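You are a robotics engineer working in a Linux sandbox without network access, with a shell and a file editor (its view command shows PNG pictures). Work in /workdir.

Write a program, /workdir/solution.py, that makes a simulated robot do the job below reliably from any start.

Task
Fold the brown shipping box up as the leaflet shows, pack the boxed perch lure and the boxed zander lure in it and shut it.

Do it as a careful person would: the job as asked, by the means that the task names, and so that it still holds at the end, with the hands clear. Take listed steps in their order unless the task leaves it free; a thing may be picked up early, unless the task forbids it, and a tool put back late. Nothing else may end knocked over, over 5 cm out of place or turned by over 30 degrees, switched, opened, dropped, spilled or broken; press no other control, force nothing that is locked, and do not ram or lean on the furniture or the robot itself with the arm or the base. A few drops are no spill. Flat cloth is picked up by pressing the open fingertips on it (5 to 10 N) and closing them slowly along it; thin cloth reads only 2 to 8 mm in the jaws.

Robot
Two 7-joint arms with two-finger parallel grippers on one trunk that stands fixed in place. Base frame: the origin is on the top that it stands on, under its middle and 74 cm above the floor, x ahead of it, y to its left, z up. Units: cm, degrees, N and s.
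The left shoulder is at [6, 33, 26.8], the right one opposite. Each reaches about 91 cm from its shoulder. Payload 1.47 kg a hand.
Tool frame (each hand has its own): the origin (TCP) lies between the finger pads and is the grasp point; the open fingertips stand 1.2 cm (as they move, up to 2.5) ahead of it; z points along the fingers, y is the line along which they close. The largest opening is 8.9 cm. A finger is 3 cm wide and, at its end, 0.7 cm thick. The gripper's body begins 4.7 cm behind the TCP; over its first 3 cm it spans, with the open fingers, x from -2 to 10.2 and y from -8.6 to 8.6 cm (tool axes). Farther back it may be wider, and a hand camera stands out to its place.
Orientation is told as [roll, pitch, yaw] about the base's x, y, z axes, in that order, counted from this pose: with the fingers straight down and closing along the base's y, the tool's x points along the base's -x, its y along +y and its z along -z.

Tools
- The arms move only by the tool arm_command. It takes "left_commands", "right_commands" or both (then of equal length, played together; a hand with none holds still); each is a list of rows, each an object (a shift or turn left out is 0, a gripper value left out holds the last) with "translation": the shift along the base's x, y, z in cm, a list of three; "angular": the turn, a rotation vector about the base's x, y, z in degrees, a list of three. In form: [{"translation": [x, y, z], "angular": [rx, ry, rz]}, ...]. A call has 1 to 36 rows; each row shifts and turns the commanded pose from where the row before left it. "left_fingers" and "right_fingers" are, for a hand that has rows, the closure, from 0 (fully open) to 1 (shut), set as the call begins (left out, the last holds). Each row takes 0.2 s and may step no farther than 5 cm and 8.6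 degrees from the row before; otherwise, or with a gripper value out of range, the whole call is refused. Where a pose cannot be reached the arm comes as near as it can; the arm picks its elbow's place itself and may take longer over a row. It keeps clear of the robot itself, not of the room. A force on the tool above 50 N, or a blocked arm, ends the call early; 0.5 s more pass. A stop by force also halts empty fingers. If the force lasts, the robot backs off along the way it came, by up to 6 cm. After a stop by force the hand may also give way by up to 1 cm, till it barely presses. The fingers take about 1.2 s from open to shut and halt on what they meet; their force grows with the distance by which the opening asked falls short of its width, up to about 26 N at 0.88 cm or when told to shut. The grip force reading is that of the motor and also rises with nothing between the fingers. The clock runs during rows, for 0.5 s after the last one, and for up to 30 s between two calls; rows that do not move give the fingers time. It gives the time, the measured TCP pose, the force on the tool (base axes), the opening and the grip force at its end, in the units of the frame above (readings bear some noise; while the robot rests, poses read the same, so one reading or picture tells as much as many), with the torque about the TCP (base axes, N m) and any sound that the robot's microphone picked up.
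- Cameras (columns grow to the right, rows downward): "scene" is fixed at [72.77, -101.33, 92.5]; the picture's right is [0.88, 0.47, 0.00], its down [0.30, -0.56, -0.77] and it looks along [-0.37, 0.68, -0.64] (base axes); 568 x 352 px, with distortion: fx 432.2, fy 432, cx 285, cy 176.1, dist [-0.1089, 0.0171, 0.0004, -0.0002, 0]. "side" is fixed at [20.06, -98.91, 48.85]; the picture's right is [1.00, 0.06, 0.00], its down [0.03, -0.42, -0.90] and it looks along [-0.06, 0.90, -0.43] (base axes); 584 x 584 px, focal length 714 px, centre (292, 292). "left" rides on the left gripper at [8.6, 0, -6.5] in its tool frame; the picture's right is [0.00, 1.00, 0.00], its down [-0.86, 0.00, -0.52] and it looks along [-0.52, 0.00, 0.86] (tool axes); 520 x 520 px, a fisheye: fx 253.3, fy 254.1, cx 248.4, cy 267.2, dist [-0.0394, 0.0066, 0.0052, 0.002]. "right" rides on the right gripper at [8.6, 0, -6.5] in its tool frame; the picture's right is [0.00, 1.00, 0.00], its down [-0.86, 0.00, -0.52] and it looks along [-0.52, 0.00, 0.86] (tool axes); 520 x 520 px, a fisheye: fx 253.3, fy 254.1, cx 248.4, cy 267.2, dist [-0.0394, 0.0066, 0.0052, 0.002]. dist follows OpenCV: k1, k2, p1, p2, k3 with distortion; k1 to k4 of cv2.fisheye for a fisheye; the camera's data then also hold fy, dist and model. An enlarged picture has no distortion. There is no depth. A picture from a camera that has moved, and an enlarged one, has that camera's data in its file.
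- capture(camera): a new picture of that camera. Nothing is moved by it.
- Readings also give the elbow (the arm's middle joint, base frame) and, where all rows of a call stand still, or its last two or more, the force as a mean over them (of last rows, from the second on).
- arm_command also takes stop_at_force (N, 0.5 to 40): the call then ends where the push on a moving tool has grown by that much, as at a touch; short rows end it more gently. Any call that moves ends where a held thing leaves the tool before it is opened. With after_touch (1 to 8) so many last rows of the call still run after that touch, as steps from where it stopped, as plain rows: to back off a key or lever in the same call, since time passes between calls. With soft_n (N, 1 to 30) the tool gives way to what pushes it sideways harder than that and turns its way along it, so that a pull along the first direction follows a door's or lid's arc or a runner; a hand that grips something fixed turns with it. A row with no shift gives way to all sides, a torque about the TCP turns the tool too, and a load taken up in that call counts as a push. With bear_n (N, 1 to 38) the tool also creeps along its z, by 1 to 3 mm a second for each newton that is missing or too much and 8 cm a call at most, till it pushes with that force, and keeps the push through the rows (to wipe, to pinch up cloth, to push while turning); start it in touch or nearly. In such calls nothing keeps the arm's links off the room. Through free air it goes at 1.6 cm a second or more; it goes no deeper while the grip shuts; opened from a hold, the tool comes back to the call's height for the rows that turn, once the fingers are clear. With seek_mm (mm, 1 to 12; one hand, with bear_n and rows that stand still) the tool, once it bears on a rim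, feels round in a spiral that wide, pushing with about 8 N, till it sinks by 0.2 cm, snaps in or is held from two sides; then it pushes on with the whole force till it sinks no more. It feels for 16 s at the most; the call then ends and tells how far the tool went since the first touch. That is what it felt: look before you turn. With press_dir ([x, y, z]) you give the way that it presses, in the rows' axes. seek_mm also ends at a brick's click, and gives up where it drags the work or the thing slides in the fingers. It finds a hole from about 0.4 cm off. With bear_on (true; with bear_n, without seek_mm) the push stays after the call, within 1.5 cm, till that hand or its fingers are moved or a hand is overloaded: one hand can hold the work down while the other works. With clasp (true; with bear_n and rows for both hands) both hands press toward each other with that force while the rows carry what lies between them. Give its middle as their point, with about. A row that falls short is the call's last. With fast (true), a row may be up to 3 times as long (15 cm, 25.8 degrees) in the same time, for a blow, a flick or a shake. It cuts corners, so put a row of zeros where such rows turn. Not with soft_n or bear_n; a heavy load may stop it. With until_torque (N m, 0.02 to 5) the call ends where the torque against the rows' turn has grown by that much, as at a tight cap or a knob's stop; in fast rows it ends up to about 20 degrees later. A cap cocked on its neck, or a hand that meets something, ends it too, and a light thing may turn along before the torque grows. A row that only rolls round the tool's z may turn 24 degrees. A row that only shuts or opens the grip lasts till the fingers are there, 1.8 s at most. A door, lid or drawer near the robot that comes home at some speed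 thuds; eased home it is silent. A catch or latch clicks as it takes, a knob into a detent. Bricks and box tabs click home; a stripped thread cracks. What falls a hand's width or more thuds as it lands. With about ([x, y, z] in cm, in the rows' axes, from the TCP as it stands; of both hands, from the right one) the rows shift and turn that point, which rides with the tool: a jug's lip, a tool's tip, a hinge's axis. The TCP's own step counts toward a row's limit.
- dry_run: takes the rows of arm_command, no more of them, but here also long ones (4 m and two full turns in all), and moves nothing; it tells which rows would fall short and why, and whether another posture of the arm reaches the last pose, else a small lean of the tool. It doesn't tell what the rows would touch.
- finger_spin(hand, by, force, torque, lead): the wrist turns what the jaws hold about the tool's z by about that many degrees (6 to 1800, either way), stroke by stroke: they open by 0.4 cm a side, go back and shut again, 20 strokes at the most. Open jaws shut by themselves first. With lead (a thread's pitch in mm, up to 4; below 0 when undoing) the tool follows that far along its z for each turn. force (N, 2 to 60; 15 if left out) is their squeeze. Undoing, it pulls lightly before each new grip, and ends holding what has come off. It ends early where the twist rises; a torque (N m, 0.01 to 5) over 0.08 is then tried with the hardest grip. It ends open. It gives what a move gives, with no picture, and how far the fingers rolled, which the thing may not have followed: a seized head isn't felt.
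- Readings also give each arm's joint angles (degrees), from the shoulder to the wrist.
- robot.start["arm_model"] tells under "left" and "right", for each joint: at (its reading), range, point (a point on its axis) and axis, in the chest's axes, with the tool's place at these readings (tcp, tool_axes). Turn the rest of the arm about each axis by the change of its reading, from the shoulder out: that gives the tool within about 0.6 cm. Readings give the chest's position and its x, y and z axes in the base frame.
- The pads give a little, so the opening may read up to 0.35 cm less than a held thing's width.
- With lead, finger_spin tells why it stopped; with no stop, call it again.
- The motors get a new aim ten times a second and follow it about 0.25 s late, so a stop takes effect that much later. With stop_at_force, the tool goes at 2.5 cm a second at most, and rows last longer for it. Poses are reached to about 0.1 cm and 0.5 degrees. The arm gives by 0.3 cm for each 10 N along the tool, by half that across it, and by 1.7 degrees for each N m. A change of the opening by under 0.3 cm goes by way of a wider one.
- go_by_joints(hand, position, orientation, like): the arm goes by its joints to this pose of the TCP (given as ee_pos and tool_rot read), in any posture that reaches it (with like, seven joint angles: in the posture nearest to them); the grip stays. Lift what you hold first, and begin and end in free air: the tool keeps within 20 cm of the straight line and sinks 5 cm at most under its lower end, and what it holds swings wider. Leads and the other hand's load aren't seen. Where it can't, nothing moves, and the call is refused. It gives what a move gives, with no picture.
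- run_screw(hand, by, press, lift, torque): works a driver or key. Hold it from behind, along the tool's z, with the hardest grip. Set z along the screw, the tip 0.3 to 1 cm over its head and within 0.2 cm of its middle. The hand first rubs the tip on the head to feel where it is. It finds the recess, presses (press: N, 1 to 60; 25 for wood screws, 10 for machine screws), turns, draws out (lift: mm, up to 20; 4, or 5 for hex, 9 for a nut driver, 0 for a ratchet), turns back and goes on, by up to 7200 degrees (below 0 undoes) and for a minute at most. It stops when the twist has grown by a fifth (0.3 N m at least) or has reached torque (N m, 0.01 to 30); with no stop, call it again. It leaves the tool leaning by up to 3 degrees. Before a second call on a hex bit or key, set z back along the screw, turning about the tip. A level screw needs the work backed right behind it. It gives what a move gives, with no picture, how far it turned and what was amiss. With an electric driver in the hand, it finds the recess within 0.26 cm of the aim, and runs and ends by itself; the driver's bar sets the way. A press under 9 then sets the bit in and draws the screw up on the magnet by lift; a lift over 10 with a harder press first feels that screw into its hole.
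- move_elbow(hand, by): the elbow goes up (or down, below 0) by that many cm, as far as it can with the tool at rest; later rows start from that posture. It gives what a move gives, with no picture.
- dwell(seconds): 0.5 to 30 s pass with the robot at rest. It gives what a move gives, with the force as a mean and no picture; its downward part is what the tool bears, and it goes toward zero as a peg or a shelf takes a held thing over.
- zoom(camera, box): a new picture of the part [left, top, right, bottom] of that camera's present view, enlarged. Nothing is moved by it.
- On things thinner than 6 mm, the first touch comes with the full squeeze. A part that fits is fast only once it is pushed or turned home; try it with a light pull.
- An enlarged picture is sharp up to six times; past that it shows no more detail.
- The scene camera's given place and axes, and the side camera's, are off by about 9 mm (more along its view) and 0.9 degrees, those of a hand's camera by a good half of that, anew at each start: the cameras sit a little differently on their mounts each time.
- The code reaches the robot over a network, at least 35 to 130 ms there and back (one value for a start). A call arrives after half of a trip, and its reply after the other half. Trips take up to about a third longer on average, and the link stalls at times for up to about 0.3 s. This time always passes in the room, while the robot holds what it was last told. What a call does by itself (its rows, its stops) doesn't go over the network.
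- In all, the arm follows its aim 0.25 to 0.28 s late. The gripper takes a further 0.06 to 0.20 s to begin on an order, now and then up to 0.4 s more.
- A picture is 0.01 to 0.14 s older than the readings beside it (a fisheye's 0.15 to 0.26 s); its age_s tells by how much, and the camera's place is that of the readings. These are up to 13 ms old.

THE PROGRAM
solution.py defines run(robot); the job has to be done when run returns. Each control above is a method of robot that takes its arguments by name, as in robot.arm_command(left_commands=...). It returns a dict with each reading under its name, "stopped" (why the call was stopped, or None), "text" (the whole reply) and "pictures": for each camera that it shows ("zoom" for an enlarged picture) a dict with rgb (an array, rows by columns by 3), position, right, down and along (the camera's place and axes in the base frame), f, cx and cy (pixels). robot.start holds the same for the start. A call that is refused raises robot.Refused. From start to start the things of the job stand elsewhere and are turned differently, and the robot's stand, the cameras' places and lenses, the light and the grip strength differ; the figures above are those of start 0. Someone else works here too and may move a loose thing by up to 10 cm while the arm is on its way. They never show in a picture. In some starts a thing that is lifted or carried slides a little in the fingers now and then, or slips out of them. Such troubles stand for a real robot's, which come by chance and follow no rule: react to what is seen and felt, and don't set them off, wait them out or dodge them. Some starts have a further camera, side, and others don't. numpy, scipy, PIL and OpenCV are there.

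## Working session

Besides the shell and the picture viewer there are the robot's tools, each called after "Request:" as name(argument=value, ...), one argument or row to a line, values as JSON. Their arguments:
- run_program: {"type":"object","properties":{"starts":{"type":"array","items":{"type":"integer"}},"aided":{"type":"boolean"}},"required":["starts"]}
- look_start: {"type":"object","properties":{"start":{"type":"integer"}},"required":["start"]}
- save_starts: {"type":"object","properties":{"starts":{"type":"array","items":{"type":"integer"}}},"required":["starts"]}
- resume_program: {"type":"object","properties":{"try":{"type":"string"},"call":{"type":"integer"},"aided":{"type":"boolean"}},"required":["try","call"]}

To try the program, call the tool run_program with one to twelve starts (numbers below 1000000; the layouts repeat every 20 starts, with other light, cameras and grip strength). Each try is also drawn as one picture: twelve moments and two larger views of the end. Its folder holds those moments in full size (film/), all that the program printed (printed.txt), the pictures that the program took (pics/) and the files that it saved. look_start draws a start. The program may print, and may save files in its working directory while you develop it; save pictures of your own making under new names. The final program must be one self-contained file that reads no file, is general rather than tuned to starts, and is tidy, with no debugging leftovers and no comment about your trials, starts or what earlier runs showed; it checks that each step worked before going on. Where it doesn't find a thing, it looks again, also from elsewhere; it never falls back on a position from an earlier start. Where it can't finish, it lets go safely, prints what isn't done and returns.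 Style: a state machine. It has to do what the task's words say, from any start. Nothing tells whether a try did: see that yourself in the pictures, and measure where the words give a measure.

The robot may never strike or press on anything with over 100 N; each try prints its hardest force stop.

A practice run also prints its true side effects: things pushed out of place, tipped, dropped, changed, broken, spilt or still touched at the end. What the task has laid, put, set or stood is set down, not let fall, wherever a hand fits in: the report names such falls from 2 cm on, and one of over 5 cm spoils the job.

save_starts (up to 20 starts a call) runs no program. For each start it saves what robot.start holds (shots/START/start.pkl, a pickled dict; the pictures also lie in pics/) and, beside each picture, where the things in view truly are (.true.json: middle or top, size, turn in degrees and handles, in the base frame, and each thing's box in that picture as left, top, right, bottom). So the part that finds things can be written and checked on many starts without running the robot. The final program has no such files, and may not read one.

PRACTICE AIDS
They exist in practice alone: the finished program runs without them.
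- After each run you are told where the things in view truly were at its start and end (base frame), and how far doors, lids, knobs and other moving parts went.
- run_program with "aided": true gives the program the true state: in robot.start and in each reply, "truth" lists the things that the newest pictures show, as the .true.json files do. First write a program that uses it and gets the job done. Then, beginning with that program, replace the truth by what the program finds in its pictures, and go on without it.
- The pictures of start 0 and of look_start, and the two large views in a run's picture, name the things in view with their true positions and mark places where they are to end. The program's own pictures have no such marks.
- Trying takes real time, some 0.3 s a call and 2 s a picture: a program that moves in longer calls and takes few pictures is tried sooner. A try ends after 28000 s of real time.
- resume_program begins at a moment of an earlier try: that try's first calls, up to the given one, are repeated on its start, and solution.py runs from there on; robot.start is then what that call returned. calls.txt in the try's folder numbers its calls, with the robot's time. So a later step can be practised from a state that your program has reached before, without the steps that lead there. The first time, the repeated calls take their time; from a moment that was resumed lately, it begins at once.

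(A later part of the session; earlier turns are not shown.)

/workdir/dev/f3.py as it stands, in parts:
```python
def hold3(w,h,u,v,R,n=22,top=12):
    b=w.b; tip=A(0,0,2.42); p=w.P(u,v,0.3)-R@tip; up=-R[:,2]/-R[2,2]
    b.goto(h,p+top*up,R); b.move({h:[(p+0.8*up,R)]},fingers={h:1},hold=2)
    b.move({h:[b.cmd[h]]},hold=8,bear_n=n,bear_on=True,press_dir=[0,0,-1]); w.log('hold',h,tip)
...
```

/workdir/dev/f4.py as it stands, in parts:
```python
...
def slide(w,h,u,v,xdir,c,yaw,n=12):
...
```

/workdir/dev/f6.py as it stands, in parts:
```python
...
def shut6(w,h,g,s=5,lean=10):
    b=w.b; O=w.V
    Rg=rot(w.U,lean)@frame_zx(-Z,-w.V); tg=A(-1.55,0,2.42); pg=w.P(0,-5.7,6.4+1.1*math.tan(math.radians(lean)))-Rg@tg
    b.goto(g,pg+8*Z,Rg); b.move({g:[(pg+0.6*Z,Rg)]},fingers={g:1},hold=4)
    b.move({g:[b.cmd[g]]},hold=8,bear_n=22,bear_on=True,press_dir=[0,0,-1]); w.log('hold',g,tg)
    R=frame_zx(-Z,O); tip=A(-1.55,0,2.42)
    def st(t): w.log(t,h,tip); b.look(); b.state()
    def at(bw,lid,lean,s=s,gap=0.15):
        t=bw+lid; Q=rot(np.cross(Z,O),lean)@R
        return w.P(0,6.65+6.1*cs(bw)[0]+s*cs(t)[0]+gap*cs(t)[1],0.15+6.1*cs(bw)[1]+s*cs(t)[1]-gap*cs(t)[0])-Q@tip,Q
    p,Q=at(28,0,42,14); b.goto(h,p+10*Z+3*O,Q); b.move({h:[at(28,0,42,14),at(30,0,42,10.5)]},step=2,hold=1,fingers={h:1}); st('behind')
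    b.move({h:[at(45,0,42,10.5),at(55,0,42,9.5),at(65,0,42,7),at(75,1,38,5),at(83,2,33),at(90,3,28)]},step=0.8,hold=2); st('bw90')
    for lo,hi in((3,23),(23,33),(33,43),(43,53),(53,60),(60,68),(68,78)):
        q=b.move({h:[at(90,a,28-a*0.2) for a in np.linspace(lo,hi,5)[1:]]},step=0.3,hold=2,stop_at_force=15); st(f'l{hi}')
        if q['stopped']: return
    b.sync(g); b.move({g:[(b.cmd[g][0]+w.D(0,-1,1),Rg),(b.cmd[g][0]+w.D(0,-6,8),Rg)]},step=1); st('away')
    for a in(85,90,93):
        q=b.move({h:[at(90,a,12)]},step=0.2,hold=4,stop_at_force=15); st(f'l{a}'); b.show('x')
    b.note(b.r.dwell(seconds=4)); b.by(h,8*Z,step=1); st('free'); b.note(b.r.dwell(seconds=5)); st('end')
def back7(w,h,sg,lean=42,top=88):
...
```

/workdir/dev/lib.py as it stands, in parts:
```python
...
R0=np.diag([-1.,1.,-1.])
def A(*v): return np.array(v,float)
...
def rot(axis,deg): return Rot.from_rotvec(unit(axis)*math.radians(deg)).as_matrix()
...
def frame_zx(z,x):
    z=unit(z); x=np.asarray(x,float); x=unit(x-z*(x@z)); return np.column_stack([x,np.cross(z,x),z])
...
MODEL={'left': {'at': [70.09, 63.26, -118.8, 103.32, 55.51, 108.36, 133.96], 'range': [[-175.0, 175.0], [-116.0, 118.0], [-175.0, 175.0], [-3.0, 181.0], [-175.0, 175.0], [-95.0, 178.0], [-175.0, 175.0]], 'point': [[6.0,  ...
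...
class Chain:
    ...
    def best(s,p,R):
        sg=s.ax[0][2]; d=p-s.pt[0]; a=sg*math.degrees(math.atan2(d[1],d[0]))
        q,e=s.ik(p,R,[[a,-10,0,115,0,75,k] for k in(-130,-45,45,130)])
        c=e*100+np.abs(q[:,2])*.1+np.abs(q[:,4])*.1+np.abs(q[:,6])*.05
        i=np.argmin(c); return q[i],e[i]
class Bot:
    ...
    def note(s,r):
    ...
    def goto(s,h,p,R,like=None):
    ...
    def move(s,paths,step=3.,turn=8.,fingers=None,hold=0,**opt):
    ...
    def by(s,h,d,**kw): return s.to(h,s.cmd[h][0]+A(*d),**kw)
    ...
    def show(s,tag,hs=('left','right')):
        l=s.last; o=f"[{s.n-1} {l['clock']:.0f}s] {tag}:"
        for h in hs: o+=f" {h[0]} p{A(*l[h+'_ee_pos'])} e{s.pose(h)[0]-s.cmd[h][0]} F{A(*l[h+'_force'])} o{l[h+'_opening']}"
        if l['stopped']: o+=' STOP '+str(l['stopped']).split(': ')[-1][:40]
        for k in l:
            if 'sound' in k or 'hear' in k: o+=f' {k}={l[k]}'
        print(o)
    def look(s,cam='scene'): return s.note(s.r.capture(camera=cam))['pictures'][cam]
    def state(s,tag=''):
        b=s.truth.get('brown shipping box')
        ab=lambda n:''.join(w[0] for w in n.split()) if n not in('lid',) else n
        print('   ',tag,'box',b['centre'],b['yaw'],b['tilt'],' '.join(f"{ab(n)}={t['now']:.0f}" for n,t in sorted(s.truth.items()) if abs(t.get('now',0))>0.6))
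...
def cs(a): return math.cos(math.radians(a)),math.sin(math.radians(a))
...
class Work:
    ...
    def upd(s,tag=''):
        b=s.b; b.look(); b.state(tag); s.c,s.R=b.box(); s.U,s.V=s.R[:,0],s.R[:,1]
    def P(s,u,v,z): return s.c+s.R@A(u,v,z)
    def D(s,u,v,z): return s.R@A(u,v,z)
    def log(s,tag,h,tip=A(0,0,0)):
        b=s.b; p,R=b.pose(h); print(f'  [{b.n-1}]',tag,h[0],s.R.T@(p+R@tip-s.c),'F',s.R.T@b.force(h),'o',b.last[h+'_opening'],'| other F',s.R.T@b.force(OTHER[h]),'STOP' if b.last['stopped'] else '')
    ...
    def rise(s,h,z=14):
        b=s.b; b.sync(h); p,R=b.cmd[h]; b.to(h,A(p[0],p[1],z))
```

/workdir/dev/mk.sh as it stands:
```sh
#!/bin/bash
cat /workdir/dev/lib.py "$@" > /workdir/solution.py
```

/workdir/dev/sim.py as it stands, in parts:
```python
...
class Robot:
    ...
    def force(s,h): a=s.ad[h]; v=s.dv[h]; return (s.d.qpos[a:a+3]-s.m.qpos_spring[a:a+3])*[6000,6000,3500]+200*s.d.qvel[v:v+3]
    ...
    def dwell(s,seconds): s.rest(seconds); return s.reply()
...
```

Request:
resume_program(
  try="032_start15",
  call=304,
  aided=true,
)

```text
start 15: the program ran to its end; ended at 583 s after 32 calls; force stops 1, the hardest at 52 N; side effects: lure box roll is still touched; lure box lid is still touched; lure box flap is still touched; picture: runs/034_start15/film.png
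truly, at the start (base frame, cm): brown shipping box middle [33.1, 11.2, 0.2], turned 95.0 degrees; boxed perch lure middle [35.6, 51.5, 1.9], turned 107.0 degrees; brown shipping box inside top [33.0, 11.2, 0.3], turned 95.0 degrees; boxed zander lure middle [27.4, 48.9, 1.9], turned 107.0 degrees; brown shipping box left front ear middle [43.4, -0.4, 0.2], turned to -0.0 degrees (shut 90.0, open 0.0); order board middle [28.2, 49.1, 0.6], turned 107.0 degrees; brown shipping box wall top middle [46.2, 12.3, 0.2], turned to -0.0 degrees (shut 90.0, open 0.0); brown shipping box front wall middle [42.8, 12.0, 0.2], turned to -0.0 degrees (shut 90.0, open 0.0); brown shipping box inner wall middle [49.5, 12.6, 0.2], turned to -0.0 degrees (shut 90.0, open 0.0); brown shipping box left side middle [34.2, -1.2, 0.2], turned to -0.0 degrees (shut 90.0, open 0.0); brown shipping box right front ear middle [41.3, 24.4, 0.2], turned to -0.0 degrees (shut 90.0, open 0.0); boxed roach lure middle [19.2, 46.3, 1.9], turned 107.0 degrees; brown shipping box right side middle [32.1, 23.6, 0.2], turned to -0.0 degrees (shut 90.0, open 0.0); brown shipping box left back ear middle [25.0, -2.0, 0.2], turned to 0.0 degrees (shut 90.0, open 0.0); brown shipping box back wall middle [23.4, 10.3, 0.2], turned to -0.0 degrees (shut 90.0, open 0.0); brown shipping box right back ear middle [22.8, 22.8, 0.2], turned to 0.0 degrees (shut 90.0, open 0.0)
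truly, at the end (base frame, cm): brown shipping box middle [26.8, 0.1, 0.2], turned -55.0 degrees; boxed perch lure middle [35.6, 51.5, 1.9], turned 107.0 degrees; brown shipping box inside top [26.9, 0.2, 0.3], turned -55.0 degrees; boxed zander lure middle [27.4, 48.9, 1.9], turned 107.0 degrees; brown shipping box wall top middle [21.7, -3.6, 6.3], turned to 85.5 degrees (shut 90.0, open 0.0); brown shipping box lid middle [28.5, 1.2, 10.4], turned to 47.3 degrees (shut 90.0, open 0.0); brown shipping box lid flap middle [23.2, -2.5, 12.8], turned to 85.1 degrees (shut 90.0, open 0.0); brown shipping box front wall middle [21.4, -3.8, 3.2], turned to 90.1 degrees (shut 90.0, open 0.0); brown shipping box inner wall middle [22.0, -3.4, 3.3], turned to 93.8 degrees (shut 90.0, open 0.0); brown shipping box left front ear middle [17.9, 1.7, 3.2], turned to 89.7 degrees (shut 90.0, open 0.0); brown shipping box back wall middle [32.2, 3.9, 3.2], turned to 90.4 degrees (shut 90.0, open 0.0); brown shipping box right lid wing middle [32.2, -7.0, 9.0], turned to 92.5 degrees (shut 90.0, open 0.0); brown shipping box right back ear middle [35.7, -1.6, 3.2], turned to 90.0 degrees (shut 90.0, open 0.0); brown shipping box left lid wing middle [21.9, 7.5, 9.0], turned to 90.7 degrees (shut 90.0, open 0.0); brown shipping box left back ear middle [28.2, 9.0, 3.2], turned to 90.0 degrees (shut 90.0, open 0.0); brown shipping box right side middle [32.3, -7.6, 3.2], turned to 89.7 degrees (shut 90.0, open 0.0)
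truly, parts that move: brown shipping box left front ear turns from 90 (shut) to 0 (open) degrees: -0 at the start, -0 to 90.1 on the way, 89.7 at the end; brown shipping box wall top turns from 90 (shut) to 0 (open) degrees: -0 at the start, -0 to 85.5 on the way, 85.5 at the end; brown shipping box front wall turns from 90 (shut) to 0 (open) degrees: -0 at the start, -0 to 90.4 on the way, 90.1 at the end; brown shipping box inner wall turns from 90 (shut) to 0 (open) degrees: -0 at the start, -0 to 95.1 on the way, 93.8 at the end; brown shipping box left side turns from 90 (shut) to 0 (open) degrees: -0 at the start, -0 to 89.7 on the way, 89.7 at the end; brown shipping box right front ear turns from 90 (shut) to 0 (open) degrees: -0 at the start, -0 to -0 on the way, -0 at the end; brown shipping box right side turns from 90 (shut) to 0 (open) degrees: -0 at the start, -0 to 89.7 on the way, 89.7 at the end; brown shipping box left back ear turns from 90 (shut) to 0 (open) degrees: 0 at the start, 0 to 90.1 on the way, 90 at the end
     box [19.7, 0.2, 0.2] -91.0 0 bw=39 fw=90 iw=94 lbe=86 lfe=90 llw=91 ls=90 lf=87 rbe=88 rlw=93 rs=90 wt=85
  [6] grip r [ 0.06 -6.3   4.93] F [0.5  0.21 0.5 ] o 0.96 | other F [-0.11  0.5  -0.1 ] 
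  [7] slid r [3.79 2.19 5.  ] F [ 0.51 -0.69 -1.  ] o 0.96 | other F [ 0.09  0.5  -0.2 ] 
    slid box [27.0, 0.0, 0.2] -55.0 0 bw=38 fw=90 iw=94 lbe=86 lfe=90 llw=91 ls=90 lid=-1 lf=87 rbe=88 rlw=92 rs=90 wt=85
  [13] hold r [-0.06 -5.43  6.55] F [ 3.22 -6.04 23.3 ] o 0.0 | other F [-0.26 -0.55  0.  ] 
  [15] behind l [-0.12 21.08  8.29] F [ 0.25 -1.39 -0.8 ] o 0.02 | other F [ 3.17 -4.54 21.1 ] 
     box [27.0, 0.2, 0.2] -55.0 0 bw=38 fw=90 iw=94 lbe=86 lfe=90 llw=91 ls=90 lid=-1 lf=86 rbe=88 rlw=92 rs=90 wt=85
  [17] bw90 l [-0.    6.52 11.25] F [-0.2  -0.11  1.  ] o 0.02 | other F [ 3.07 -3.98 20.5 ] 
     box [27.0, 0.2, 0.2] -55.0 0 bw=90 fw=90 iw=94 lbe=90 lfe=90 llw=91 ls=90 lid=4 lf=86 rbe=90 rlw=92 rs=90 wt=85
  [19] l23 l [ 0.11  4.87 10.95] F [-0.88  4.15  0.4 ] o 0.02 | other F [ 2.18 -5.43 20.7 ] 
     box [27.0, 0.2, 0.2] -55.0 0 bw=90 fw=90 iw=94 lbe=90 lfe=90 llw=91 ls=90 lid=23 lf=86 rbe=90 rlw=92 rs=90 wt=85
  [21] l33 l [ 0.11  4.08 10.55] F [-0.07  3.22  0.9 ] o 0.02 | other F [ 2.02 -4.96 20.9 ] 
     box [27.0, 0.2, 0.2] -55.0 0 bw=90 fw=90 iw=94 lbe=90 lfe=90 llw=91 ls=90 lid=33 lf=86 rbe=90 rlw=92 rs=90 wt=85
  [23] l43 l [ 0.04  3.42 10.14] F [0.44 2.38 1.  ] o 0.02 | other F [ 1.92 -3.54 20.2 ] 
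     box [27.0, 0.2, 0.2] -55.0 0 bw=90 fw=90 iw=94 lbe=90 lfe=90 llw=91 ls=90 lid=42 lf=86 rbe=90 rlw=92 rs=90 wt=85
  [25] l53 l [0.06 2.99 9.7 ] F [-2.75  5.83  6.  ] o 0.02 | other F [ 1.82 -5.42 20.5 ] 
     box [27.0, 0.2, 0.2] -55.0 0 bw=90 fw=90 iw=94 lbe=90 lfe=90 llw=91 ls=90 lid=49 lf=86 rbe=90 rlw=92 rs=90 wt=85
  [27] l60 l [0.1  2.98 9.66] F [-6.58 11.69 17.3 ] o 0.02 | other F [ 3.01 -6.51 23.4 ] 
     box [27.0, 0.2, 0.1] -55.0 0 bw=90 fw=90 iw=94 lbe=90 lfe=90 llw=91 ls=90 lid=49 lf=86 rbe=90 rlw=92 rs=90 wt=85
  [29] l68 l [0.16 2.94 9.62] F [-12.48  15.82  27.1 ] o 0.02 | other F [ 2.51 -8.1  21.4 ] 
     box [27.1, 0.2, 0.1] -55.0 0 bw=90 fw=90 iw=94 lbe=90 lfe=90 llw=91 ls=90 lid=49 lf=85 rbe=90 rlw=92 rs=90 wt=85
  [31] l78 l [0.26 2.94 9.66] F [-0.32  0.59  2.9 ] o 0.02 | other F [ 0.66 -2.54  3.6 ] STOP
     box [26.8, 0.1, 0.2] -55.0 0 bw=90 fw=90 iw=94 lbe=90 lfe=90 llw=91 ls=90 lid=47 lf=85 rbe=90 rlw=92 rs=90 wt=86
```

```bash
cd /workdir; cat > dev/e19.py <<'EOF'
def run(robot):
    b=Bot(robot); w=Work(b); h='left'; g='right'; O=w.V; s=5
    R=frame_zx(-Z,O); tip=A(-1.55,0,2.42); Rg=rot(w.U,10)@frame_zx(-Z,-w.V)
    def st(t): w.log(t,h,tip); w.log(t,g,tip); b.look(); b.state(); print('      heard',b.last.get('heard'))
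    def at(lid,gap=0.15):
        t=90+lid; Q=rot(np.cross(Z,O),28-lid*0.2)@R
        return w.P(0,6.65+s*cs(t)[0]+gap*cs(t)[1],6.25+s*cs(t)[1]-gap*cs(t)[0])-Q@tip,Q
    G=lambda v,z:(w.P(0,v,z)-Rg@tip,Rg)
    def fl(lid,f,t=2.6,gap=0.15):
        a=90+lid; c=a+f
        return G(6.65+12.25*cs(a)[0]+t*cs(c)[0]+gap*cs(c)[1],6.25+12.25*cs(a)[1]+t*cs(c)[1]-gap*cs(c)[0])
    b.move({g:[G(-6,7.5),G(-8,8),G(-8,15)]},step=1.5,hold=2); st('left')
    b.move({h:[at(46)]},step=0.3); b.move({g:[fl(46,80,3.2,1.2),fl(46,86,3.2),fl(46,98,3.2),fl(46,110,3.2)]},step=0.5,hold=2); st('f110')
    for lo,hi in((46,58),(58,66),(66,73)):
        L=np.linspace(lo,hi,6)[1:]
        b.move({h:[at(a) for a in L],g:[fl(a,108,np.interp(a,[46,73],[3.2,2.5])) for a in L]},step=0.4,hold=2); st(f'l{hi}')
    b.move({g:[(b.cmd[g][0]+w.D(0,-2,1),Rg),(b.cmd[g][0]+w.D(0,-6,8),Rg)]},step=1); st('away')
    for a in(80,86,90,94):
        q=b.move({h:[at(a)]},step=0.2,hold=4); print(q.get('heard')); st(f'l{a}')
        if b.force(h)[2]>15: break
    b.note(b.r.dwell(seconds=4)); b.by(h,8*Z,step=1); st('free'); b.note(b.r.dwell(seconds=10)); st('end')
EOF
dev/mk.sh dev/e19.py
```

```text
(no output)
```

Request:
resume_program(
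  try="034_start15",
  call=328,
  aided=true,
)

```text
start 15: the program ran to its end; ended at 619 s after 27 calls; force stops 0; side effects: lure box lid is still touched; picture: runs/035_start15/film.png
truly, at the start (base frame, cm): brown shipping box middle [33.1, 11.2, 0.2], turned 95.0 degrees; boxed perch lure middle [35.6, 51.5, 1.9], turned 107.0 degrees; brown shipping box inside top [33.0, 11.2, 0.3], turned 95.0 degrees; boxed zander lure middle [27.4, 48.9, 1.9], turned 107.0 degrees; brown shipping box left front ear middle [43.4, -0.4, 0.2], turned to -0.0 degrees (shut 90.0, open 0.0); order board middle [28.2, 49.1, 0.6], turned 107.0 degrees; brown shipping box wall top middle [46.2, 12.3, 0.2], turned to -0.0 degrees (shut 90.0, open 0.0); brown shipping box front wall middle [42.8, 12.0, 0.2], turned to -0.0 degrees (shut 90.0, open 0.0); brown shipping box inner wall middle [49.5, 12.6, 0.2], turned to -0.0 degrees (shut 90.0, open 0.0); brown shipping box left side middle [34.2, -1.2, 0.2], turned to -0.0 degrees (shut 90.0, open 0.0); brown shipping box right front ear middle [41.3, 24.4, 0.2], turned to -0.0 degrees (shut 90.0, open 0.0); boxed roach lure middle [19.2, 46.3, 1.9], turned 107.0 degrees; brown shipping box right side middle [32.1, 23.6, 0.2], turned to -0.0 degrees (shut 90.0, open 0.0); brown shipping box left back ear middle [25.0, -2.0, 0.2], turned to 0.0 degrees (shut 90.0, open 0.0); brown shipping box back wall middle [23.4, 10.3, 0.2], turned to -0.0 degrees (shut 90.0, open 0.0); brown shipping box right back ear middle [22.8, 22.8, 0.2], turned to 0.0 degrees (shut 90.0, open 0.0)
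truly, at the end (base frame, cm): brown shipping box middle [18.7, -5.7, 0.2], turned -55.0 degrees; boxed perch lure middle [35.6, 51.5, 1.9], turned 107.0 degrees; brown shipping box inside top [18.8, -5.6, 0.3], turned -55.0 degrees; boxed zander lure middle [27.4, 48.9, 1.9], turned 107.0 degrees; brown shipping box lid flap middle [26.5, -0.1, 18.0], turned to 87.4 degrees (shut 90.0, open 0.0); brown shipping box lid middle [27.7, 0.7, 11.4], turned to 22.1 degrees (shut 90.0, open 0.0); brown shipping box wall top middle [13.5, -9.3, 6.3], turned to 85.4 degrees (shut 90.0, open 0.0); brown shipping box right lid wing middle [31.1, -7.8, 12.1], turned to 92.4 degrees (shut 90.0, open 0.0); brown shipping box left lid wing middle [20.8, 6.7, 12.1], turned to 90.7 degrees (shut 90.0, open 0.0); brown shipping box inner wall middle [13.8, -9.1, 3.3], turned to 93.9 degrees (shut 90.0, open 0.0); brown shipping box front wall middle [13.2, -9.5, 3.2], turned to 89.6 degrees (shut 90.0, open 0.0); brown shipping box left front ear middle [9.8, -4.0, 3.2], turned to 89.6 degrees (shut 90.0, open 0.0); brown shipping box back wall middle [25.5, -0.9, 2.7], turned to 57.5 degrees (shut 90.0, open 0.0); brown shipping box right side middle [24.1, -13.4, 3.2], turned to 89.7 degrees (shut 90.0, open 0.0); brown shipping box left side middle [13.3, 2.0, 3.2], turned to 89.7 degrees (shut 90.0, open 0.0); brown shipping box right back ear middle [27.7, -7.3, 3.2], turned to 87.7 degrees (shut 90.0, open 0.0)
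truly, parts that move: brown shipping box left front ear turns from 90 (shut) to 0 (open) degrees: -0 at the start, -0 to 90.1 on the way, 89.6 at the end; brown shipping box wall top turns from 90 (shut) to 0 (open) degrees: -0 at the start, -0 to 85.4 on the way, 85.4 at the end; brown shipping box front wall turns from 90 (shut) to 0 (open) degrees: -0 at the start, -0 to 90.4 on the way, 89.6 at the end; brown shipping box inner wall turns from 90 (shut) to 0 (open) degrees: -0 at the start, -0 to 95.1 on the way, 93.9 at the end; brown shipping box left side turns from 90 (shut) to 0 (open) degrees: -0 at the start, -0 to 89.7 on the way, 89.7 at the end; brown shipping box right front ear turns from 90 (shut) to 0 (open) degrees: -0 at the start, -0 to -0 on the way, -0 at the end; brown shipping box right side turns from 90 (shut) to 0 (open) degrees: -0 at the start, -0 to 89.7 on the way, 89.7 at the end; brown shipping box left back ear turns from 90 (shut) to 0 (open) degrees: 0 at the start, 0 to 90.1 on the way, 86.5 at the end
o 0.01 | other F [-0.12 -0.52  0.7 ] 
     box [19.5, -5.2, 0.2] -56.0 0 bw=59 fw=90 iw=94 lbe=88 lfe=90 llw=91 ls=90 lid=21 lf=86 rbe=88 rlw=92 rs=90 wt=85
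      heard None
  TEXT 17 the right upper arm leant on something, up to 6 N
  TEXT 17 hardest press of base, trunk or arm so far: 47 N
None
  [17] l86 l [-0.01  1.6   6.73] F [0.16 1.11 2.7 ] o 0.01 | other F [-0.51 -0.38 -0.1 ] 
  [17] l86 r [  0.26 -10.68  12.52] F [-0.51 -0.38 -0.1 ] o 0.01 | other F [0.16 1.11 2.7 ] 
     box [19.4, -5.3, 0.2] -55.0 0 bw=54 fw=90 iw=94 lbe=87 lfe=90 llw=91 ls=90 lid=29 lf=89 rbe=88 rlw=92 rs=90 wt=85
      heard None
  TEXT 19 the right upper arm leant on something, up to 6 N
  TEXT 19 hardest press of base, trunk or arm so far: 47 N
None
  [19] l90 l [0.03 1.66 6.54] F [0.3  1.99 3.8 ] o 0.01 | other F [0.12 0.52 0.2 ] 
  [19] l90 r [  0.26 -10.69  12.52] F [0.12 0.52 0.2 ] o 0.01 | other F [0.3  1.99 3.8 ] 
     box [19.4, -5.3, 0.2] -55.0 0 bw=50 fw=90 iw=94 lbe=87 lfe=90 llw=91 ls=90 lid=34 lf=89 rbe=88 rlw=92 rs=90 wt=85
      heard None
  TEXT 21 the right upper arm leant on something, up to 6 N
  TEXT 21 hardest press of base, trunk or arm so far: 47 N
None
  [21] l94 l [0.04 1.67 6.18] F [0.47 2.24 4.6 ] o 0.01 | other F [-0.34 -0.13 -0.2 ] 
  [21] l94 r [  0.26 -10.69  12.52] F [-0.34 -0.13 -0.2 ] o 0.01 | other F [0.47 2.24 4.6 ] 
     box [19.3, -5.4, 0.2] -55.0 0 bw=46 fw=90 iw=94 lbe=87 lfe=90 llw=91 ls=90 lid=40 lf=90 rbe=88 rlw=92 rs=90 wt=85
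      heard None
  TEXT 23 the right upper arm leant on something, up to 5 N
  TEXT 23 hardest press of base, trunk or arm so far: 47 N
  TEXT 24 the right upper arm leant on something, up to 7 N
  TEXT 24 hardest press of base, trunk or arm so far: 47 N
  [24] free l [-0.01  1.5  14.  ] F [ 0.43 -0.43  0.2 ] o 0.01 | other F [-0.11 -0.16  0.1 ] 
  [24] free r [  0.26 -10.69  12.52] F [-0.11 -0.16  0.1 ] o 0.01 | other F [ 0.43 -0.43  0.2 ] 
     box [18.7, -5.7, 0.2] -55.0 0 bw=58 fw=90 iw=94 lbe=86 lfe=90 llw=91 ls=90 lid=22 lf=87 rbe=88 rlw=92 rs=90 wt=85
      heard None
  TEXT 26 the right upper arm leant on something, up to 4 N
  TEXT 26 hardest press of base, trunk or arm so far: 47 N
  [26] end l [-0.    1.49 13.97] F [ 0.07 -0.42 -0.3 ] o 0.01 | other F [-0.05 -0.94 -0.2 ] 
  [26] end r [  0.26 -10.69  12.52] F [-0.05 -0.94 -0.2 ] o 0.01 | other F [ 0.07 -0.42 -0.3 ] 
     box [18.7, -5.7, 0.2] -55.0 0 bw=58 fw=90 iw=94 lbe=86 lfe=90 llw=91 ls=90 lid=22 lf=87 rbe=88 rlw=92 rs=90 wt=85
      heard None
```

```bash
cd /workdir; head -32 runs/035_start15/printed.txt | cut -c1-150
```

```text
     box [27.0, 0.2, 0.2] -55.0 0 bw=90 fw=90 iw=94 lbe=90 lfe=90 llw=91 lid=42 lf=86 rbe=90 rlw=92 rs=90 wt=85
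  [2] left l [ 0.15  3.2  10.02] F [ 0.25 -0.17 -1.4 ] o 0.01 | other F [ 1.16 -0.44 -0.3 ] 
  [2] left r [ 0.24 -8.38 13.92] F [ 1.16 -0.44 -0.3 ] o 0.01 | other F [ 0.25 -0.17 -1.4 ] 
     box [20.7, -4.2, 0.2] -55.0 0 bw=58 fw=90 iw=94 lbe=88 lfe=90 llw=91 lid=20 lf=86 rbe=88 rlw=92 rs=90 wt=85
      heard None
  [5] f110 l [-0.04  3.07  9.77] F [ 0.05 -0.28  0.1 ] o 0.01 | other F [ 0.07 -0.42  0.3 ] 
  [5] f110 r [ 0.23 -4.   10.8 ] F [ 0.07 -0.42  0.3 ] o 0.01 | other F [ 0.05 -0.28  0.1 ] 
     box [20.3, -4.4, 0.2] -55.0 0 bw=57 fw=90 iw=94 lbe=88 lfe=90 llw=91 ls=90 lid=20 lf=86 rbe=88 rlw=92 rs=90 wt=85
      heard None
  [7] l58 l [-0.06  2.43  8.93] F [ 0.38 -0.51 -1.6 ] o 0.01 | other F [ 0.52 -0.12  0.4 ] 
  [7] l58 r [ 0.21 -4.94  8.91] F [ 0.52 -0.12  0.4 ] o 0.01 | other F [ 0.38 -0.51 -1.6 ] 
     box [19.9, -4.7, 0.2] -56.0 0 bw=57 fw=90 iw=94 lbe=88 lfe=90 llw=91 ls=90 lid=20 lf=86 rbe=88 rlw=92 rs=90 wt=85
      heard None
  [9] l66 l [-0.09  2.02  8.31] F [-0.3   0.09 -0.3 ] o 0.01 | other F [-0.46  0.57 -0.6 ] 
  [9] l66 r [ 0.26 -5.34  7.47] F [-0.46  0.57 -0.6 ] o 0.01 | other F [-0.3   0.09 -0.3 ] 
     box [19.8, -4.8, 0.2] -56.0 0 bw=58 fw=90 iw=94 lbe=88 lfe=90 llw=91 ls=90 lid=20 lf=86 rbe=88 rlw=92 rs=90 wt=85
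      heard None
  [11] l73 l [0.   1.81 7.81] F [ 0.66 -0.46  0.  ] o 0.01 | other F [-0.67 -0.26 -0.5 ] 
  [11] l73 r [ 0.23 -5.53  6.35] F [-0.67 -0.26 -0.5 ] o 0.01 | other F [ 0.66 -0.46  0.  ] 
     box [19.6, -5.1, 0.2] -56.0 0 bw=59 fw=90 iw=94 lbe=88 lfe=90 llw=91 ls=90 lid=21 lf=86 rbe=88 rlw=92 rs=90 wt=85
      heard None
  TEXT 13 the right upper arm leant on something, up to 47 N
  TEXT 13 hardest press of base, trunk or arm so far: 47 N
  [13] away l [0.01 1.8  7.82] F [-0.52  0.12 -0.6 ] o 0.01 | other F [-0.43  0.43  0.1 ] STOP
  [13] away r [  0.3  -10.72  12.49] F [-0.43  0.43  0.1 ] o 0.01 | other F [-0.52  0.12 -0.6 ] STOP
     box [19.6, -5.1, 0.2] -56.0 0 bw=58 fw=90 iw=94 lbe=88 lfe=90 llw=91 ls=90 lid=21 lf=86 rbe=88 rlw=92 rs=90 wt=85
      heard None
  TEXT 15 the right upper arm leant on something, up to 13 N
  TEXT 15 hardest press of base, trunk or arm so far: 47 N
None
  [15] l80 l [-0.04  1.66  7.27] F [-0.12 -0.52  0.7 ] o 0.01 | other F [-0.32  0.59  0.4 ] 
  [15] l80 r [  0.26 -10.69  12.52] F [-0.32  0.59  0.4 ] o 0.01 | other F [-0.12 -0.52  0.7 ] 
```

View /workdir/runs/035_start15/film.png

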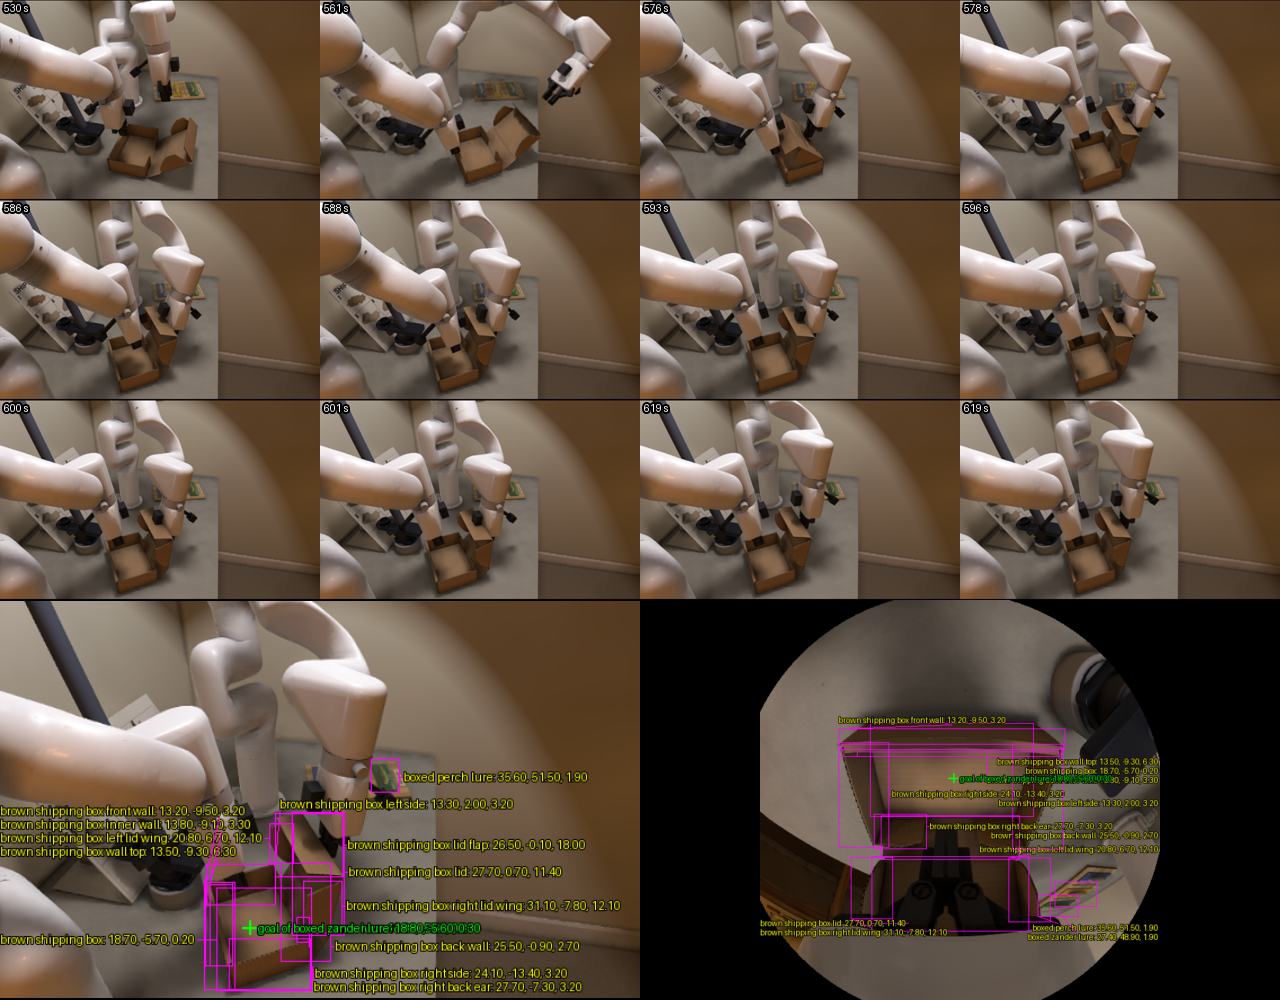

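```bash
cd /workdir
cat > dev/e20.py <<'EOF'
def run(robot):
    b=Bot(robot); w=Work(b); h='left'
    hold3(w,'right',3.0,-2.0,rot(w.V,6)@rot(w.U,6)@frame_zx(-Z,-w.V),n=22)
    O=w.V; H=w.P(0,25,0); R=frame_zx(-Z,O); tip=A(-1.55,0,2.42); r2=3.9
    at=lambda r,z:(H+O*r+Z*z-R@tip,R)
    arc=lambda a:at(r2*cs(a)[0]+0.15*cs(a)[1],0.15+r2*cs(a)[1]-0.15*cs(a)[0])
    b.goto(h,*at(2,10)); b.move({h:[at(2,4)]+[arc(a) for a in np.linspace(90,168,9)]},step=0.8,fingers={h:1})
    b.note(b.r.dwell(seconds=4)); w.log('top',h,tip); b.look(); b.state()
    b.move({h:[arc(a) for a in np.linspace(160,80,6)]+[at(2.5,5),at(2.5,10)]},step=1.5); w.upd()
    back7(w,'left',-1); w.rise('right',16); w.upd('back')
    b.goto('left',A(40,38,32),R0)
    slide(w,'right',0,-6.3,-w.U,(31,3),40,n=6)
    shut6(w,'left','right')
EOF
python - <<'EOF'
s=open('/workdir/dev/f6.py').read()
s=s.replace("if q['stopped']: return","if q['stopped'] or np.linalg.norm(b.force(h))>14: return")
s=s.replace("st(f'l{a}'); b.show('x')","st(f'l{a}'); print('heard',q.get('heard'))")
s=s.replace("b.cmd[g][0]+w.D(0,-6,8)","b.cmd[g][0]+w.D(0,-2,8)")
open('/workdir/dev/f6.py','w').write(s)
EOF
dev/mk.sh dev/f1.py dev/f2.py dev/f3.py dev/f4.py dev/f5.py dev/f6.py dev/e20.py
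cat > /tmp/t.py <<'EOF'
exec(open('/workdir/dev/lib.py').read())
K={h:Chain(MODEL[h],A(0,0,26.8)) for h in MODEL}
Rb=rot(Z,-51); U,V=Rb[:,0],Rb[:,1]; c=A(31,3,0)
for lean,v,z in((42,27.4,19.5),(42,21,8.5),(28,6.6,11),(12,1.6,6.4)):
    Q=rot(np.cross(Z,V),lean)@frame_zx(-Z,V); print(K['left'].best(c+V*v+Z*z-Q@A(-1.55,0,2.42),Q))
Q=rot(U,10)@frame_zx(-Z,-V); print(K['right'].best(c-V*7+Z*9,Q),K['right'].best(c-V*9+Z*17,Q))
EOF
python /tmp/t.py
```

```text
(array([ -2.33,  32.82,   3.19,  79.7 ,  24.14, 100.89,  37.29]), np.float64(6.117863827361964e-13))
(array([  2.13,  31.22,   3.68, 101.04,  26.58,  81.1 ,  32.65]), np.float64(2.4931929407900123e-13))
(array([ 23.99,   5.07,   0.73, 130.13,  28.6 ,  61.28,  46.11]), np.float64(1.2788352012374878e-13))
(array([ 40.02,   1.41,   0.16, 141.62,  18.23,  40.7 ,  64.91]), np.float64(1.2098816995328593e-12))
(array([  58.08,   -9.27,    0.9 ,  156.11,   -8.05,   23.95, -152.93]), np.float64(4.113520640053403e-11)) (array([  60.16,  -25.24,    0.87,  154.05,   -5.02,   42.  , -154.56]), np.float64(8.322866249445924e-14))
```

Request:
resume_program(
  try="029_start15",
  call=281,
  aided=true,
)

```text
start 15: the program ran to its end; ended at 619 s after 73 calls; force stops 0; side effects: none; picture: runs/036_start15/film.png
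truly, at the start (base frame, cm): brown shipping box middle [33.1, 11.2, 0.2], turned 95.0 degrees; boxed perch lure middle [35.6, 51.5, 1.9], turned 107.0 degrees; brown shipping box inside top [33.0, 11.2, 0.3], turned 95.0 degrees; boxed zander lure middle [27.4, 48.9, 1.9], turned 107.0 degrees; brown shipping box left front ear middle [43.4, -0.4, 0.2], turned to -0.0 degrees (shut 90.0, open 0.0); order board middle [28.2, 49.1, 0.6], turned 107.0 degrees; brown shipping box wall top middle [46.2, 12.3, 0.2], turned to -0.0 degrees (shut 90.0, open 0.0); brown shipping box front wall middle [42.8, 12.0, 0.2], turned to -0.0 degrees (shut 90.0, open 0.0); brown shipping box inner wall middle [49.5, 12.6, 0.2], turned to -0.0 degrees (shut 90.0, open 0.0); brown shipping box left side middle [34.2, -1.2, 0.2], turned to -0.0 degrees (shut 90.0, open 0.0); brown shipping box right front ear middle [41.3, 24.4, 0.2], turned to -0.0 degrees (shut 90.0, open 0.0); boxed roach lure middle [19.2, 46.3, 1.9], turned 107.0 degrees; brown shipping box right side middle [32.1, 23.6, 0.2], turned to -0.0 degrees (shut 90.0, open 0.0); brown shipping box left back ear middle [25.0, -2.0, 0.2], turned to 0.0 degrees (shut 90.0, open 0.0); brown shipping box back wall middle [23.4, 10.3, 0.2], turned to -0.0 degrees (shut 90.0, open 0.0); brown shipping box right back ear middle [22.8, 22.8, 0.2], turned to 0.0 degrees (shut 90.0, open 0.0)
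truly, at the end (base frame, cm): brown shipping box middle [30.4, 2.8, 0.2], turned -50.0 degrees; boxed perch lure middle [35.6, 51.5, 1.9], turned 107.0 degrees; brown shipping box inside top [30.5, 2.9, 0.3], turned -50.0 degrees; boxed zander lure middle [27.4, 48.9, 1.9], turned 107.0 degrees; brown shipping box lid middle [32.8, 4.8, 10.5], turned to 54.5 degrees (shut 90.0, open 0.0); brown shipping box lid flap middle [28.2, 1.0, 12.6], turned to 97.5 degrees (shut 90.0, open 0.0); brown shipping box wall top middle [25.5, -1.2, 6.3], turned to 85.5 degrees (shut 90.0, open 0.0); brown shipping box right lid wing middle [37.1, -3.1, 9.1], turned to 92.5 degrees (shut 90.0, open 0.0); brown shipping box left lid wing middle [25.7, 10.6, 9.1], turned to 90.3 degrees (shut 90.0, open 0.0); brown shipping box front wall middle [25.3, -1.4, 3.2], turned to 89.6 degrees (shut 90.0, open 0.0); brown shipping box inner wall middle [25.8, -1.0, 3.3], turned to 93.8 degrees (shut 90.0, open 0.0); brown shipping box back wall middle [35.9, 7.4, 3.2], turned to 81.6 degrees (shut 90.0, open 0.0); brown shipping box right back ear middle [39.4, 1.9, 3.2], turned to 89.1 degrees (shut 90.0, open 0.0); brown shipping box left back ear middle [31.1, 11.9, 3.2], turned to 89.1 degrees (shut 90.0, open 0.0); brown shipping box right side middle [36.4, -4.4, 3.2], turned to 89.7 degrees (shut 90.0, open 0.0); brown shipping box left side middle [24.4, 10.1, 3.2], turned to 89.7 degrees (shut 90.0, open 0.0)
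truly, parts that move: brown shipping box left front ear turns from 90 (shut) to 0 (open) degrees: -0 at the start, -0 to -0 on the way, -0 at the end; brown shipping box wall top turns from 90 (shut) to 0 (open) degrees: -0 at the start, -0 to 85.5 on the way, 85.5 at the end; brown shipping box front wall turns from 90 (shut) to 0 (open) degrees: -0 at the start, -0 to 90.5 on the way, 89.6 at the end; brown shipping box inner wall turns from 90 (shut) to 0 (open) degrees: -0 at the start, -0 to 95 on the way, 93.8 at the end; brown shipping box left side turns from 90 (shut) to 0 (open) degrees: -0 at the start, -0 to 89.8 on the way, 89.7 at the end; brown shipping box right front ear turns from 90 (shut) to 0 (open) degrees: -0 at the start, -0 to -0 on the way, -0 at the end; brown shipping box right side turns from 90 (shut) to 0 (open) degrees: -0 at the start, -0 to 89.8 on the way, 89.7 at the end; brown shipping box left back ear turns from 90 (shut) to 0 (open) degrees: 0 at the start, 0 to 90.1 on the way, 89.1 at the end
iw=94 lbe=90 llw=90 ls=90 lid=22 lf=98 rbe=90 rlw=92 rs=90 wt=85
  [49] l33 l [ 0.08  4.23 10.62] F [0.73 3.83 1.2 ] o 0.0 | other F [ 1.54 -5.47 21.3 ] 
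     box [31.0, 3.2, 0.2] -50.0 0 bw=90 fw=90 iw=94 lbe=90 llw=90 ls=90 lid=30 lf=98 rbe=90 rlw=92 rs=90 wt=85
  [51] l43 l [ 0.08  3.45 10.16] F [0.6  4.45 0.1 ] o 0.0 | other F [ 2.62 -5.59 21.7 ] 
     box [31.0, 3.2, 0.2] -50.0 0 bw=90 fw=90 iw=94 lbe=90 llw=90 ls=90 lid=41 lf=98 rbe=90 rlw=92 rs=90 wt=85
  [53] l53 l [0.04 2.82 9.51] F [1.63 2.41 1.9 ] o 0.0 | other F [ 2.19 -4.71 22.  ] 
     box [31.0, 3.2, 0.2] -50.0 0 bw=90 fw=90 iw=94 lbe=90 llw=90 ls=90 lid=51 lf=98 rbe=90 rlw=92 rs=90 wt=85
  [55] l60 l [-0.03  2.44  8.98] F [1.24 2.1  3.1 ] o 0.0 | other F [ 2.62 -5.59 22.9 ] 
     box [31.0, 3.2, 0.2] -50.0 0 bw=90 fw=90 iw=94 lbe=90 llw=90 ls=90 lid=59 lf=102 rbe=90 rlw=92 rs=90 wt=85
  [57] l68 l [0.02 2.09 8.31] F [-1.05  0.62  1.5 ] o 0.0 | other F [ 2.39 -5.4  21.6 ] 
     box [31.0, 3.2, 0.2] -50.0 0 bw=90 fw=90 iw=94 lbe=90 llw=90 ls=90 lid=67 lf=104 rbe=90 rlw=92 rs=90 wt=85
  [59] l78 l [0.03 1.75 7.58] F [1.33 1.89 2.8 ] o 0.0 | other F [ 2.47 -4.68 20.6 ] 
     box [31.0, 3.2, 0.2] -50.0 0 bw=90 fw=90 iw=94 lbe=90 llw=90 ls=90 lid=76 lf=102 rbe=90 rlw=92 rs=90 wt=85
  [61] away l [0.01 1.74 7.54] F [0.26 1.09 3.  ] o 0.0 | other F [ 0.43 -0.1   0.3 ] 
     box [31.0, 3.2, 0.2] -50.0 0 bw=90 fw=90 iw=94 lbe=90 llw=90 ls=90 lid=77 lf=99 rbe=90 rlw=92 rs=90 wt=86
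  [63] l85 l [0.02 1.66 6.93] F [-1.5   0.86  4.7 ] o 0.0 | other F [-0.39 -0.46 -0.3 ] 
     box [31.0, 3.2, 0.2] -50.0 0 bw=90 fw=90 iw=94 lbe=90 llw=90 ls=90 lid=93 lf=98 rbe=90 rlw=92 rs=90 wt=86
heard None
  [65] l90 l [0.05 1.64 6.87] F [-3.06  0.87 11.9 ] o 0.0 | other F [ 0.79 -0.14 -0.4 ] 
     box [31.0, 3.2, 0.1] -50.0 0 bw=90 fw=90 iw=94 lbe=90 llw=90 ls=90 lid=93 lf=98 rbe=90 rlw=92 rs=90 wt=86
heard None
  [67] l93 l [0.14 1.63 6.86] F [-6.82  0.11 19.4 ] o 0.0 | other F [ 0.12  0.29 -0.1 ] 
     box [31.0, 3.1, 0.1] -50.0 0 bw=90 fw=90 iw=94 lbe=90 llw=90 ls=90 lid=93 lf=98 rbe=90 rlw=92 rs=90 wt=86
heard None
  [70] free l [-0.06  1.74 14.16] F [ 0.43 -0.1  -0.4 ] o 0.0 | other F [ 0.22 -0.05 -0.3 ] 
     box [30.4, 2.8, 0.2] -50.0 0 bw=82 fw=90 iw=94 lbe=89 llw=90 ls=90 lid=54 lf=98 rbe=89 rlw=92 rs=90 wt=86
  [72] end l [-0.04  1.71 14.14] F [-0.26 -1.09 -0.1 ] o 0.0 | other F [-0.52  0.31  0.1 ] 
     box [30.4, 2.8, 0.2] -50.0 0 bw=82 fw=90 iw=94 lbe=89 llw=90 ls=90 lid=54 lf=98 rbe=89 rlw=92 rs=90 wt=86
```

```bash
cd /workdir
cut -c1-130 runs/029_start15/printed.txt | head -30; sed -n '255,285p' runs/029_start15/calls.txt | tr '\n' ';'; tail -12 runs/029_start15/solution.py
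```

```text
     box [19.7, -0.1, 0.2] -90.0 0 fw=90 iw=94 lbe=86 llw=93 ls=90 rbe=88 rlw=93 rs=90 wt=85
  [4] hold r [ 0.27 17.02  0.28] F [ 9.4 -7.  30.2] o 0.01 | other F [0.6 0.3 0.3] 
  [7] down l [-1.97 31.05 -0.82] F [-0.1  0.3 -0.5] o 0.01 | other F [ 9.4 -6.7 29.3] 
  [8] edge l [-2.06 30.45 -0.84] F [0.6 6.2 0.9] o 0.01 | other F [10.  -6.4 29.5] 
  [9] edge l [-2.06 30.45 -0.84] F [ 1.1 11.6 -0.3] o 0.01 | other F [ 8.8 -6.3 29.4] 
  [10] edge l [-2.05 30.46 -0.84] F [ 3.1 15.1 -0.5] o 0.01 | other F [ 9.  -5.  29.1] 
  [11] a24 l [-2.33 30.13  1.28] F [-2.3 11.1  0.3] o 0.01 | other F [ 8.6 -5.9 29.1] 
     box [19.7, 0.0, 0.2] -90.0 0 fw=90 iw=94 lbe=86 llw=93 ls=90 lf=14 rbe=88 rlw=93 rs=90 wt=85
  [13] a56 l [-2.35 28.88  3.69] F [-3.7 10.8  5.5] o 0.01 | other F [ 8.4 -5.2 28.6] 
     box [19.7, 0.0, 0.2] -90.0 0 fw=90 iw=94 lbe=86 llw=93 ls=90 lf=44 rbe=88 rlw=93 rs=90 wt=85
  [16] top l [-1.99 21.88  2.14] F [0.5 1.5 1.3] o 0.01 | other F [ 7.9 -5.3 28.1] 
     box [19.7, 0.0, 0.2] -90.0 0 fw=90 iw=94 lbe=86 llw=93 ls=90 lf=150 rbe=88 rlw=93 rs=90 wt=85
  [18] rel l [-2.12 27.57  9.94] F [0.2 0.1 0. ] o 0.01 | other F [ 7.7 -6.4 28.7] 
     box [19.7, 0.0, 0.2] -90.0 0 fw=90 iw=94 lbe=86 llw=93 ls=90 lf=87 rbe=88 rlw=93 rs=90 wt=85
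    flap box [19.7, 0.0, 0.2] -90.0 0 fw=90 iw=94 lbe=86 llw=93 ls=90 lf=87 rbe=88 rlw=93 rs=90 wt=85
  [25] hold r [-0.63 -2.21  1.26] F [ 5.5 -1.7 26.2] o 0.01 | other F [-0.5 -0.2 -0.2] 
  [28] down l [ 0.02 25.99 -0.01] F [ 0.   0.4 -0.2] o 0.01 | other F [ 2.2 -0.5 21.1] STOP
  [29] edge l [-0.08 25.17  0.02] F [-1.   4.7  0.8] o 0.01 | other F [ 5.4 -2.2 24. ] 
  [30] a25 l [ 0.   23.45  7.73] F [0.4 2.8 0.1] o 0.01 | other F [-1.8 -1.2  7.1] 
     box [19.7, 0.4, 0.3] -90.0 1 fw=90 iw=85 lbe=86 lfe=90 llw=93 ls=90 lid=12 lf=89 rbe=88 rlw=93 rs=90 wt=94
  [32] a56 l [ 0.04 17.22 15.08] F [-0.4  0.6  0. ] o 0.01 | other F [ 9.  -0.7 28.5] 
     box [19.7, 0.4, 0.2] -90.0 0 bw=8 fw=90 iw=85 lbe=86 lfe=90 llw=93 ls=90 lid=-2 lf=87 rbe=88 rlw=93 rs=90 wt=94
  [34] a90 l [-0.03  6.82 15.12] F [-0.9 -0.4 -0.5] o 0.01 | other F [ 4.6 -0.7 21. ] 
     box [19.7, 0.4, 0.2] -90.0 0 bw=8 fw=90 iw=85 lbe=86 lfe=90 llw=93 ls=90 lid=-2 lf=87 rbe=88 rlw=93 rs=90 wt=94
  [36] bent l [ 0.06  3.73 14.91] F [0.9 0.4 0.2] o 0.01 | other F [ 1.5 -0.7 17.4] 
     box [19.7, 0.4, 0.2] -90.0 0 bw=9 fw=90 iw=85 lbe=86 lfe=90 llw=93 ls=90 lid=-2 lf=87 rbe=88 rlw=93 rs=90 wt=94
  [38] dw l [ 0.06  3.73 14.91] F [0.2 0.4 1. ] o 0.01 | other F [-2.6  0.9  6.7] 
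     box [19.7, 0.4, 0.2] -90.0 0 bw=9 fw=90 iw=85 lbe=86 lfe=90 llw=93 ls=90 lid=-2 lf=87 rbe=88 rlw=93 rs=90 wt=94
  [40] rel l [ 0.   20.81 24.11] F [-0.1  0.4  0.4] o 0.01 | other F [14.9 -2.9 39.9] 
     box [19.7, 0.4, 0.2] -90.0 0 bw=9 fw=90 iw=85 lbe=86 lfe=90 llw=93 ls=90 lid=-2 lf=87 rbe=88 rlw=93 rs=90 wt=94
255 446.4 s dwell;256 446.5 s capture;257 449.5 s arm_command;258 449.6 s capture;259 451.0 s arm_command;260 452.4 s arm_command;261 452.6 s capture;262 454.1 s go_by_joints;263 455.9 s arm_command;264 458.3 s arm_command;265 459.4 s go_by_joints;266 461.2 s arm_command;267 464.9 s arm_command;268 467.1 s arm_command;269 468.4 s arm_command;270 469.6 s arm_command;271 473.1 s arm_command;272 473.1 s capture;273 476.2 s arm_command;274 476.2 s capture;275 479.4 s arm_command;276 484.0 s dwell;277 484.1 s capture;278 487.2 s arm_command;279 487.2 s capture;280 488.6 s arm_command;281 490.1 s arm_command;282 490.1 s capture;283 491.6 s go_by_joints;284 493.7 s arm_command;285 496.1 s arm_command;    b.move({h:[arc(a) for a in np.r_[27:57:2.]]},hold=2); st('a56')
    b.move({h:[at(9,14.3),at(6,14.3),at(0.2,15.3)]},step=0.8,hold=2); st('a90')
    arc=lambda a,r=9.2:at(-r*cs(a)[1]+0.15*cs(a)[0],6.25+r*cs(a)[0]+0.15*cs(a)[1])
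    b.move({h:[arc(a) for a in np.linspace(0,lid,6)]},step=0.8,hold=2); st('bent')
    b.note(b.r.dwell(seconds=4)); st('dw')
    b.move({h:[arc(a) for a in np.linspace(lid,0,4)]+[at(6,14),at(14,12),at(14,24)]},step=2,hold=2); st('rel')
def run(robot):
    b=Bot(robot); w=Work(b)
    hold3(w,'right',0.5,17,rot(w.U,18)@frame_zx(-Z,w.U),n=30)
    lift5(w,'left',(-2,25),(0,1),5.3,152,push=15); b.to('left',w.P(-10,30,18)); w.rise('right',14); w.upd('flap')
    hold3(w,'right',0,-2,rot(w.U,10)@frame_zx(-Z,w.U),n=22)
    back5(w,'left',lid=20)
```

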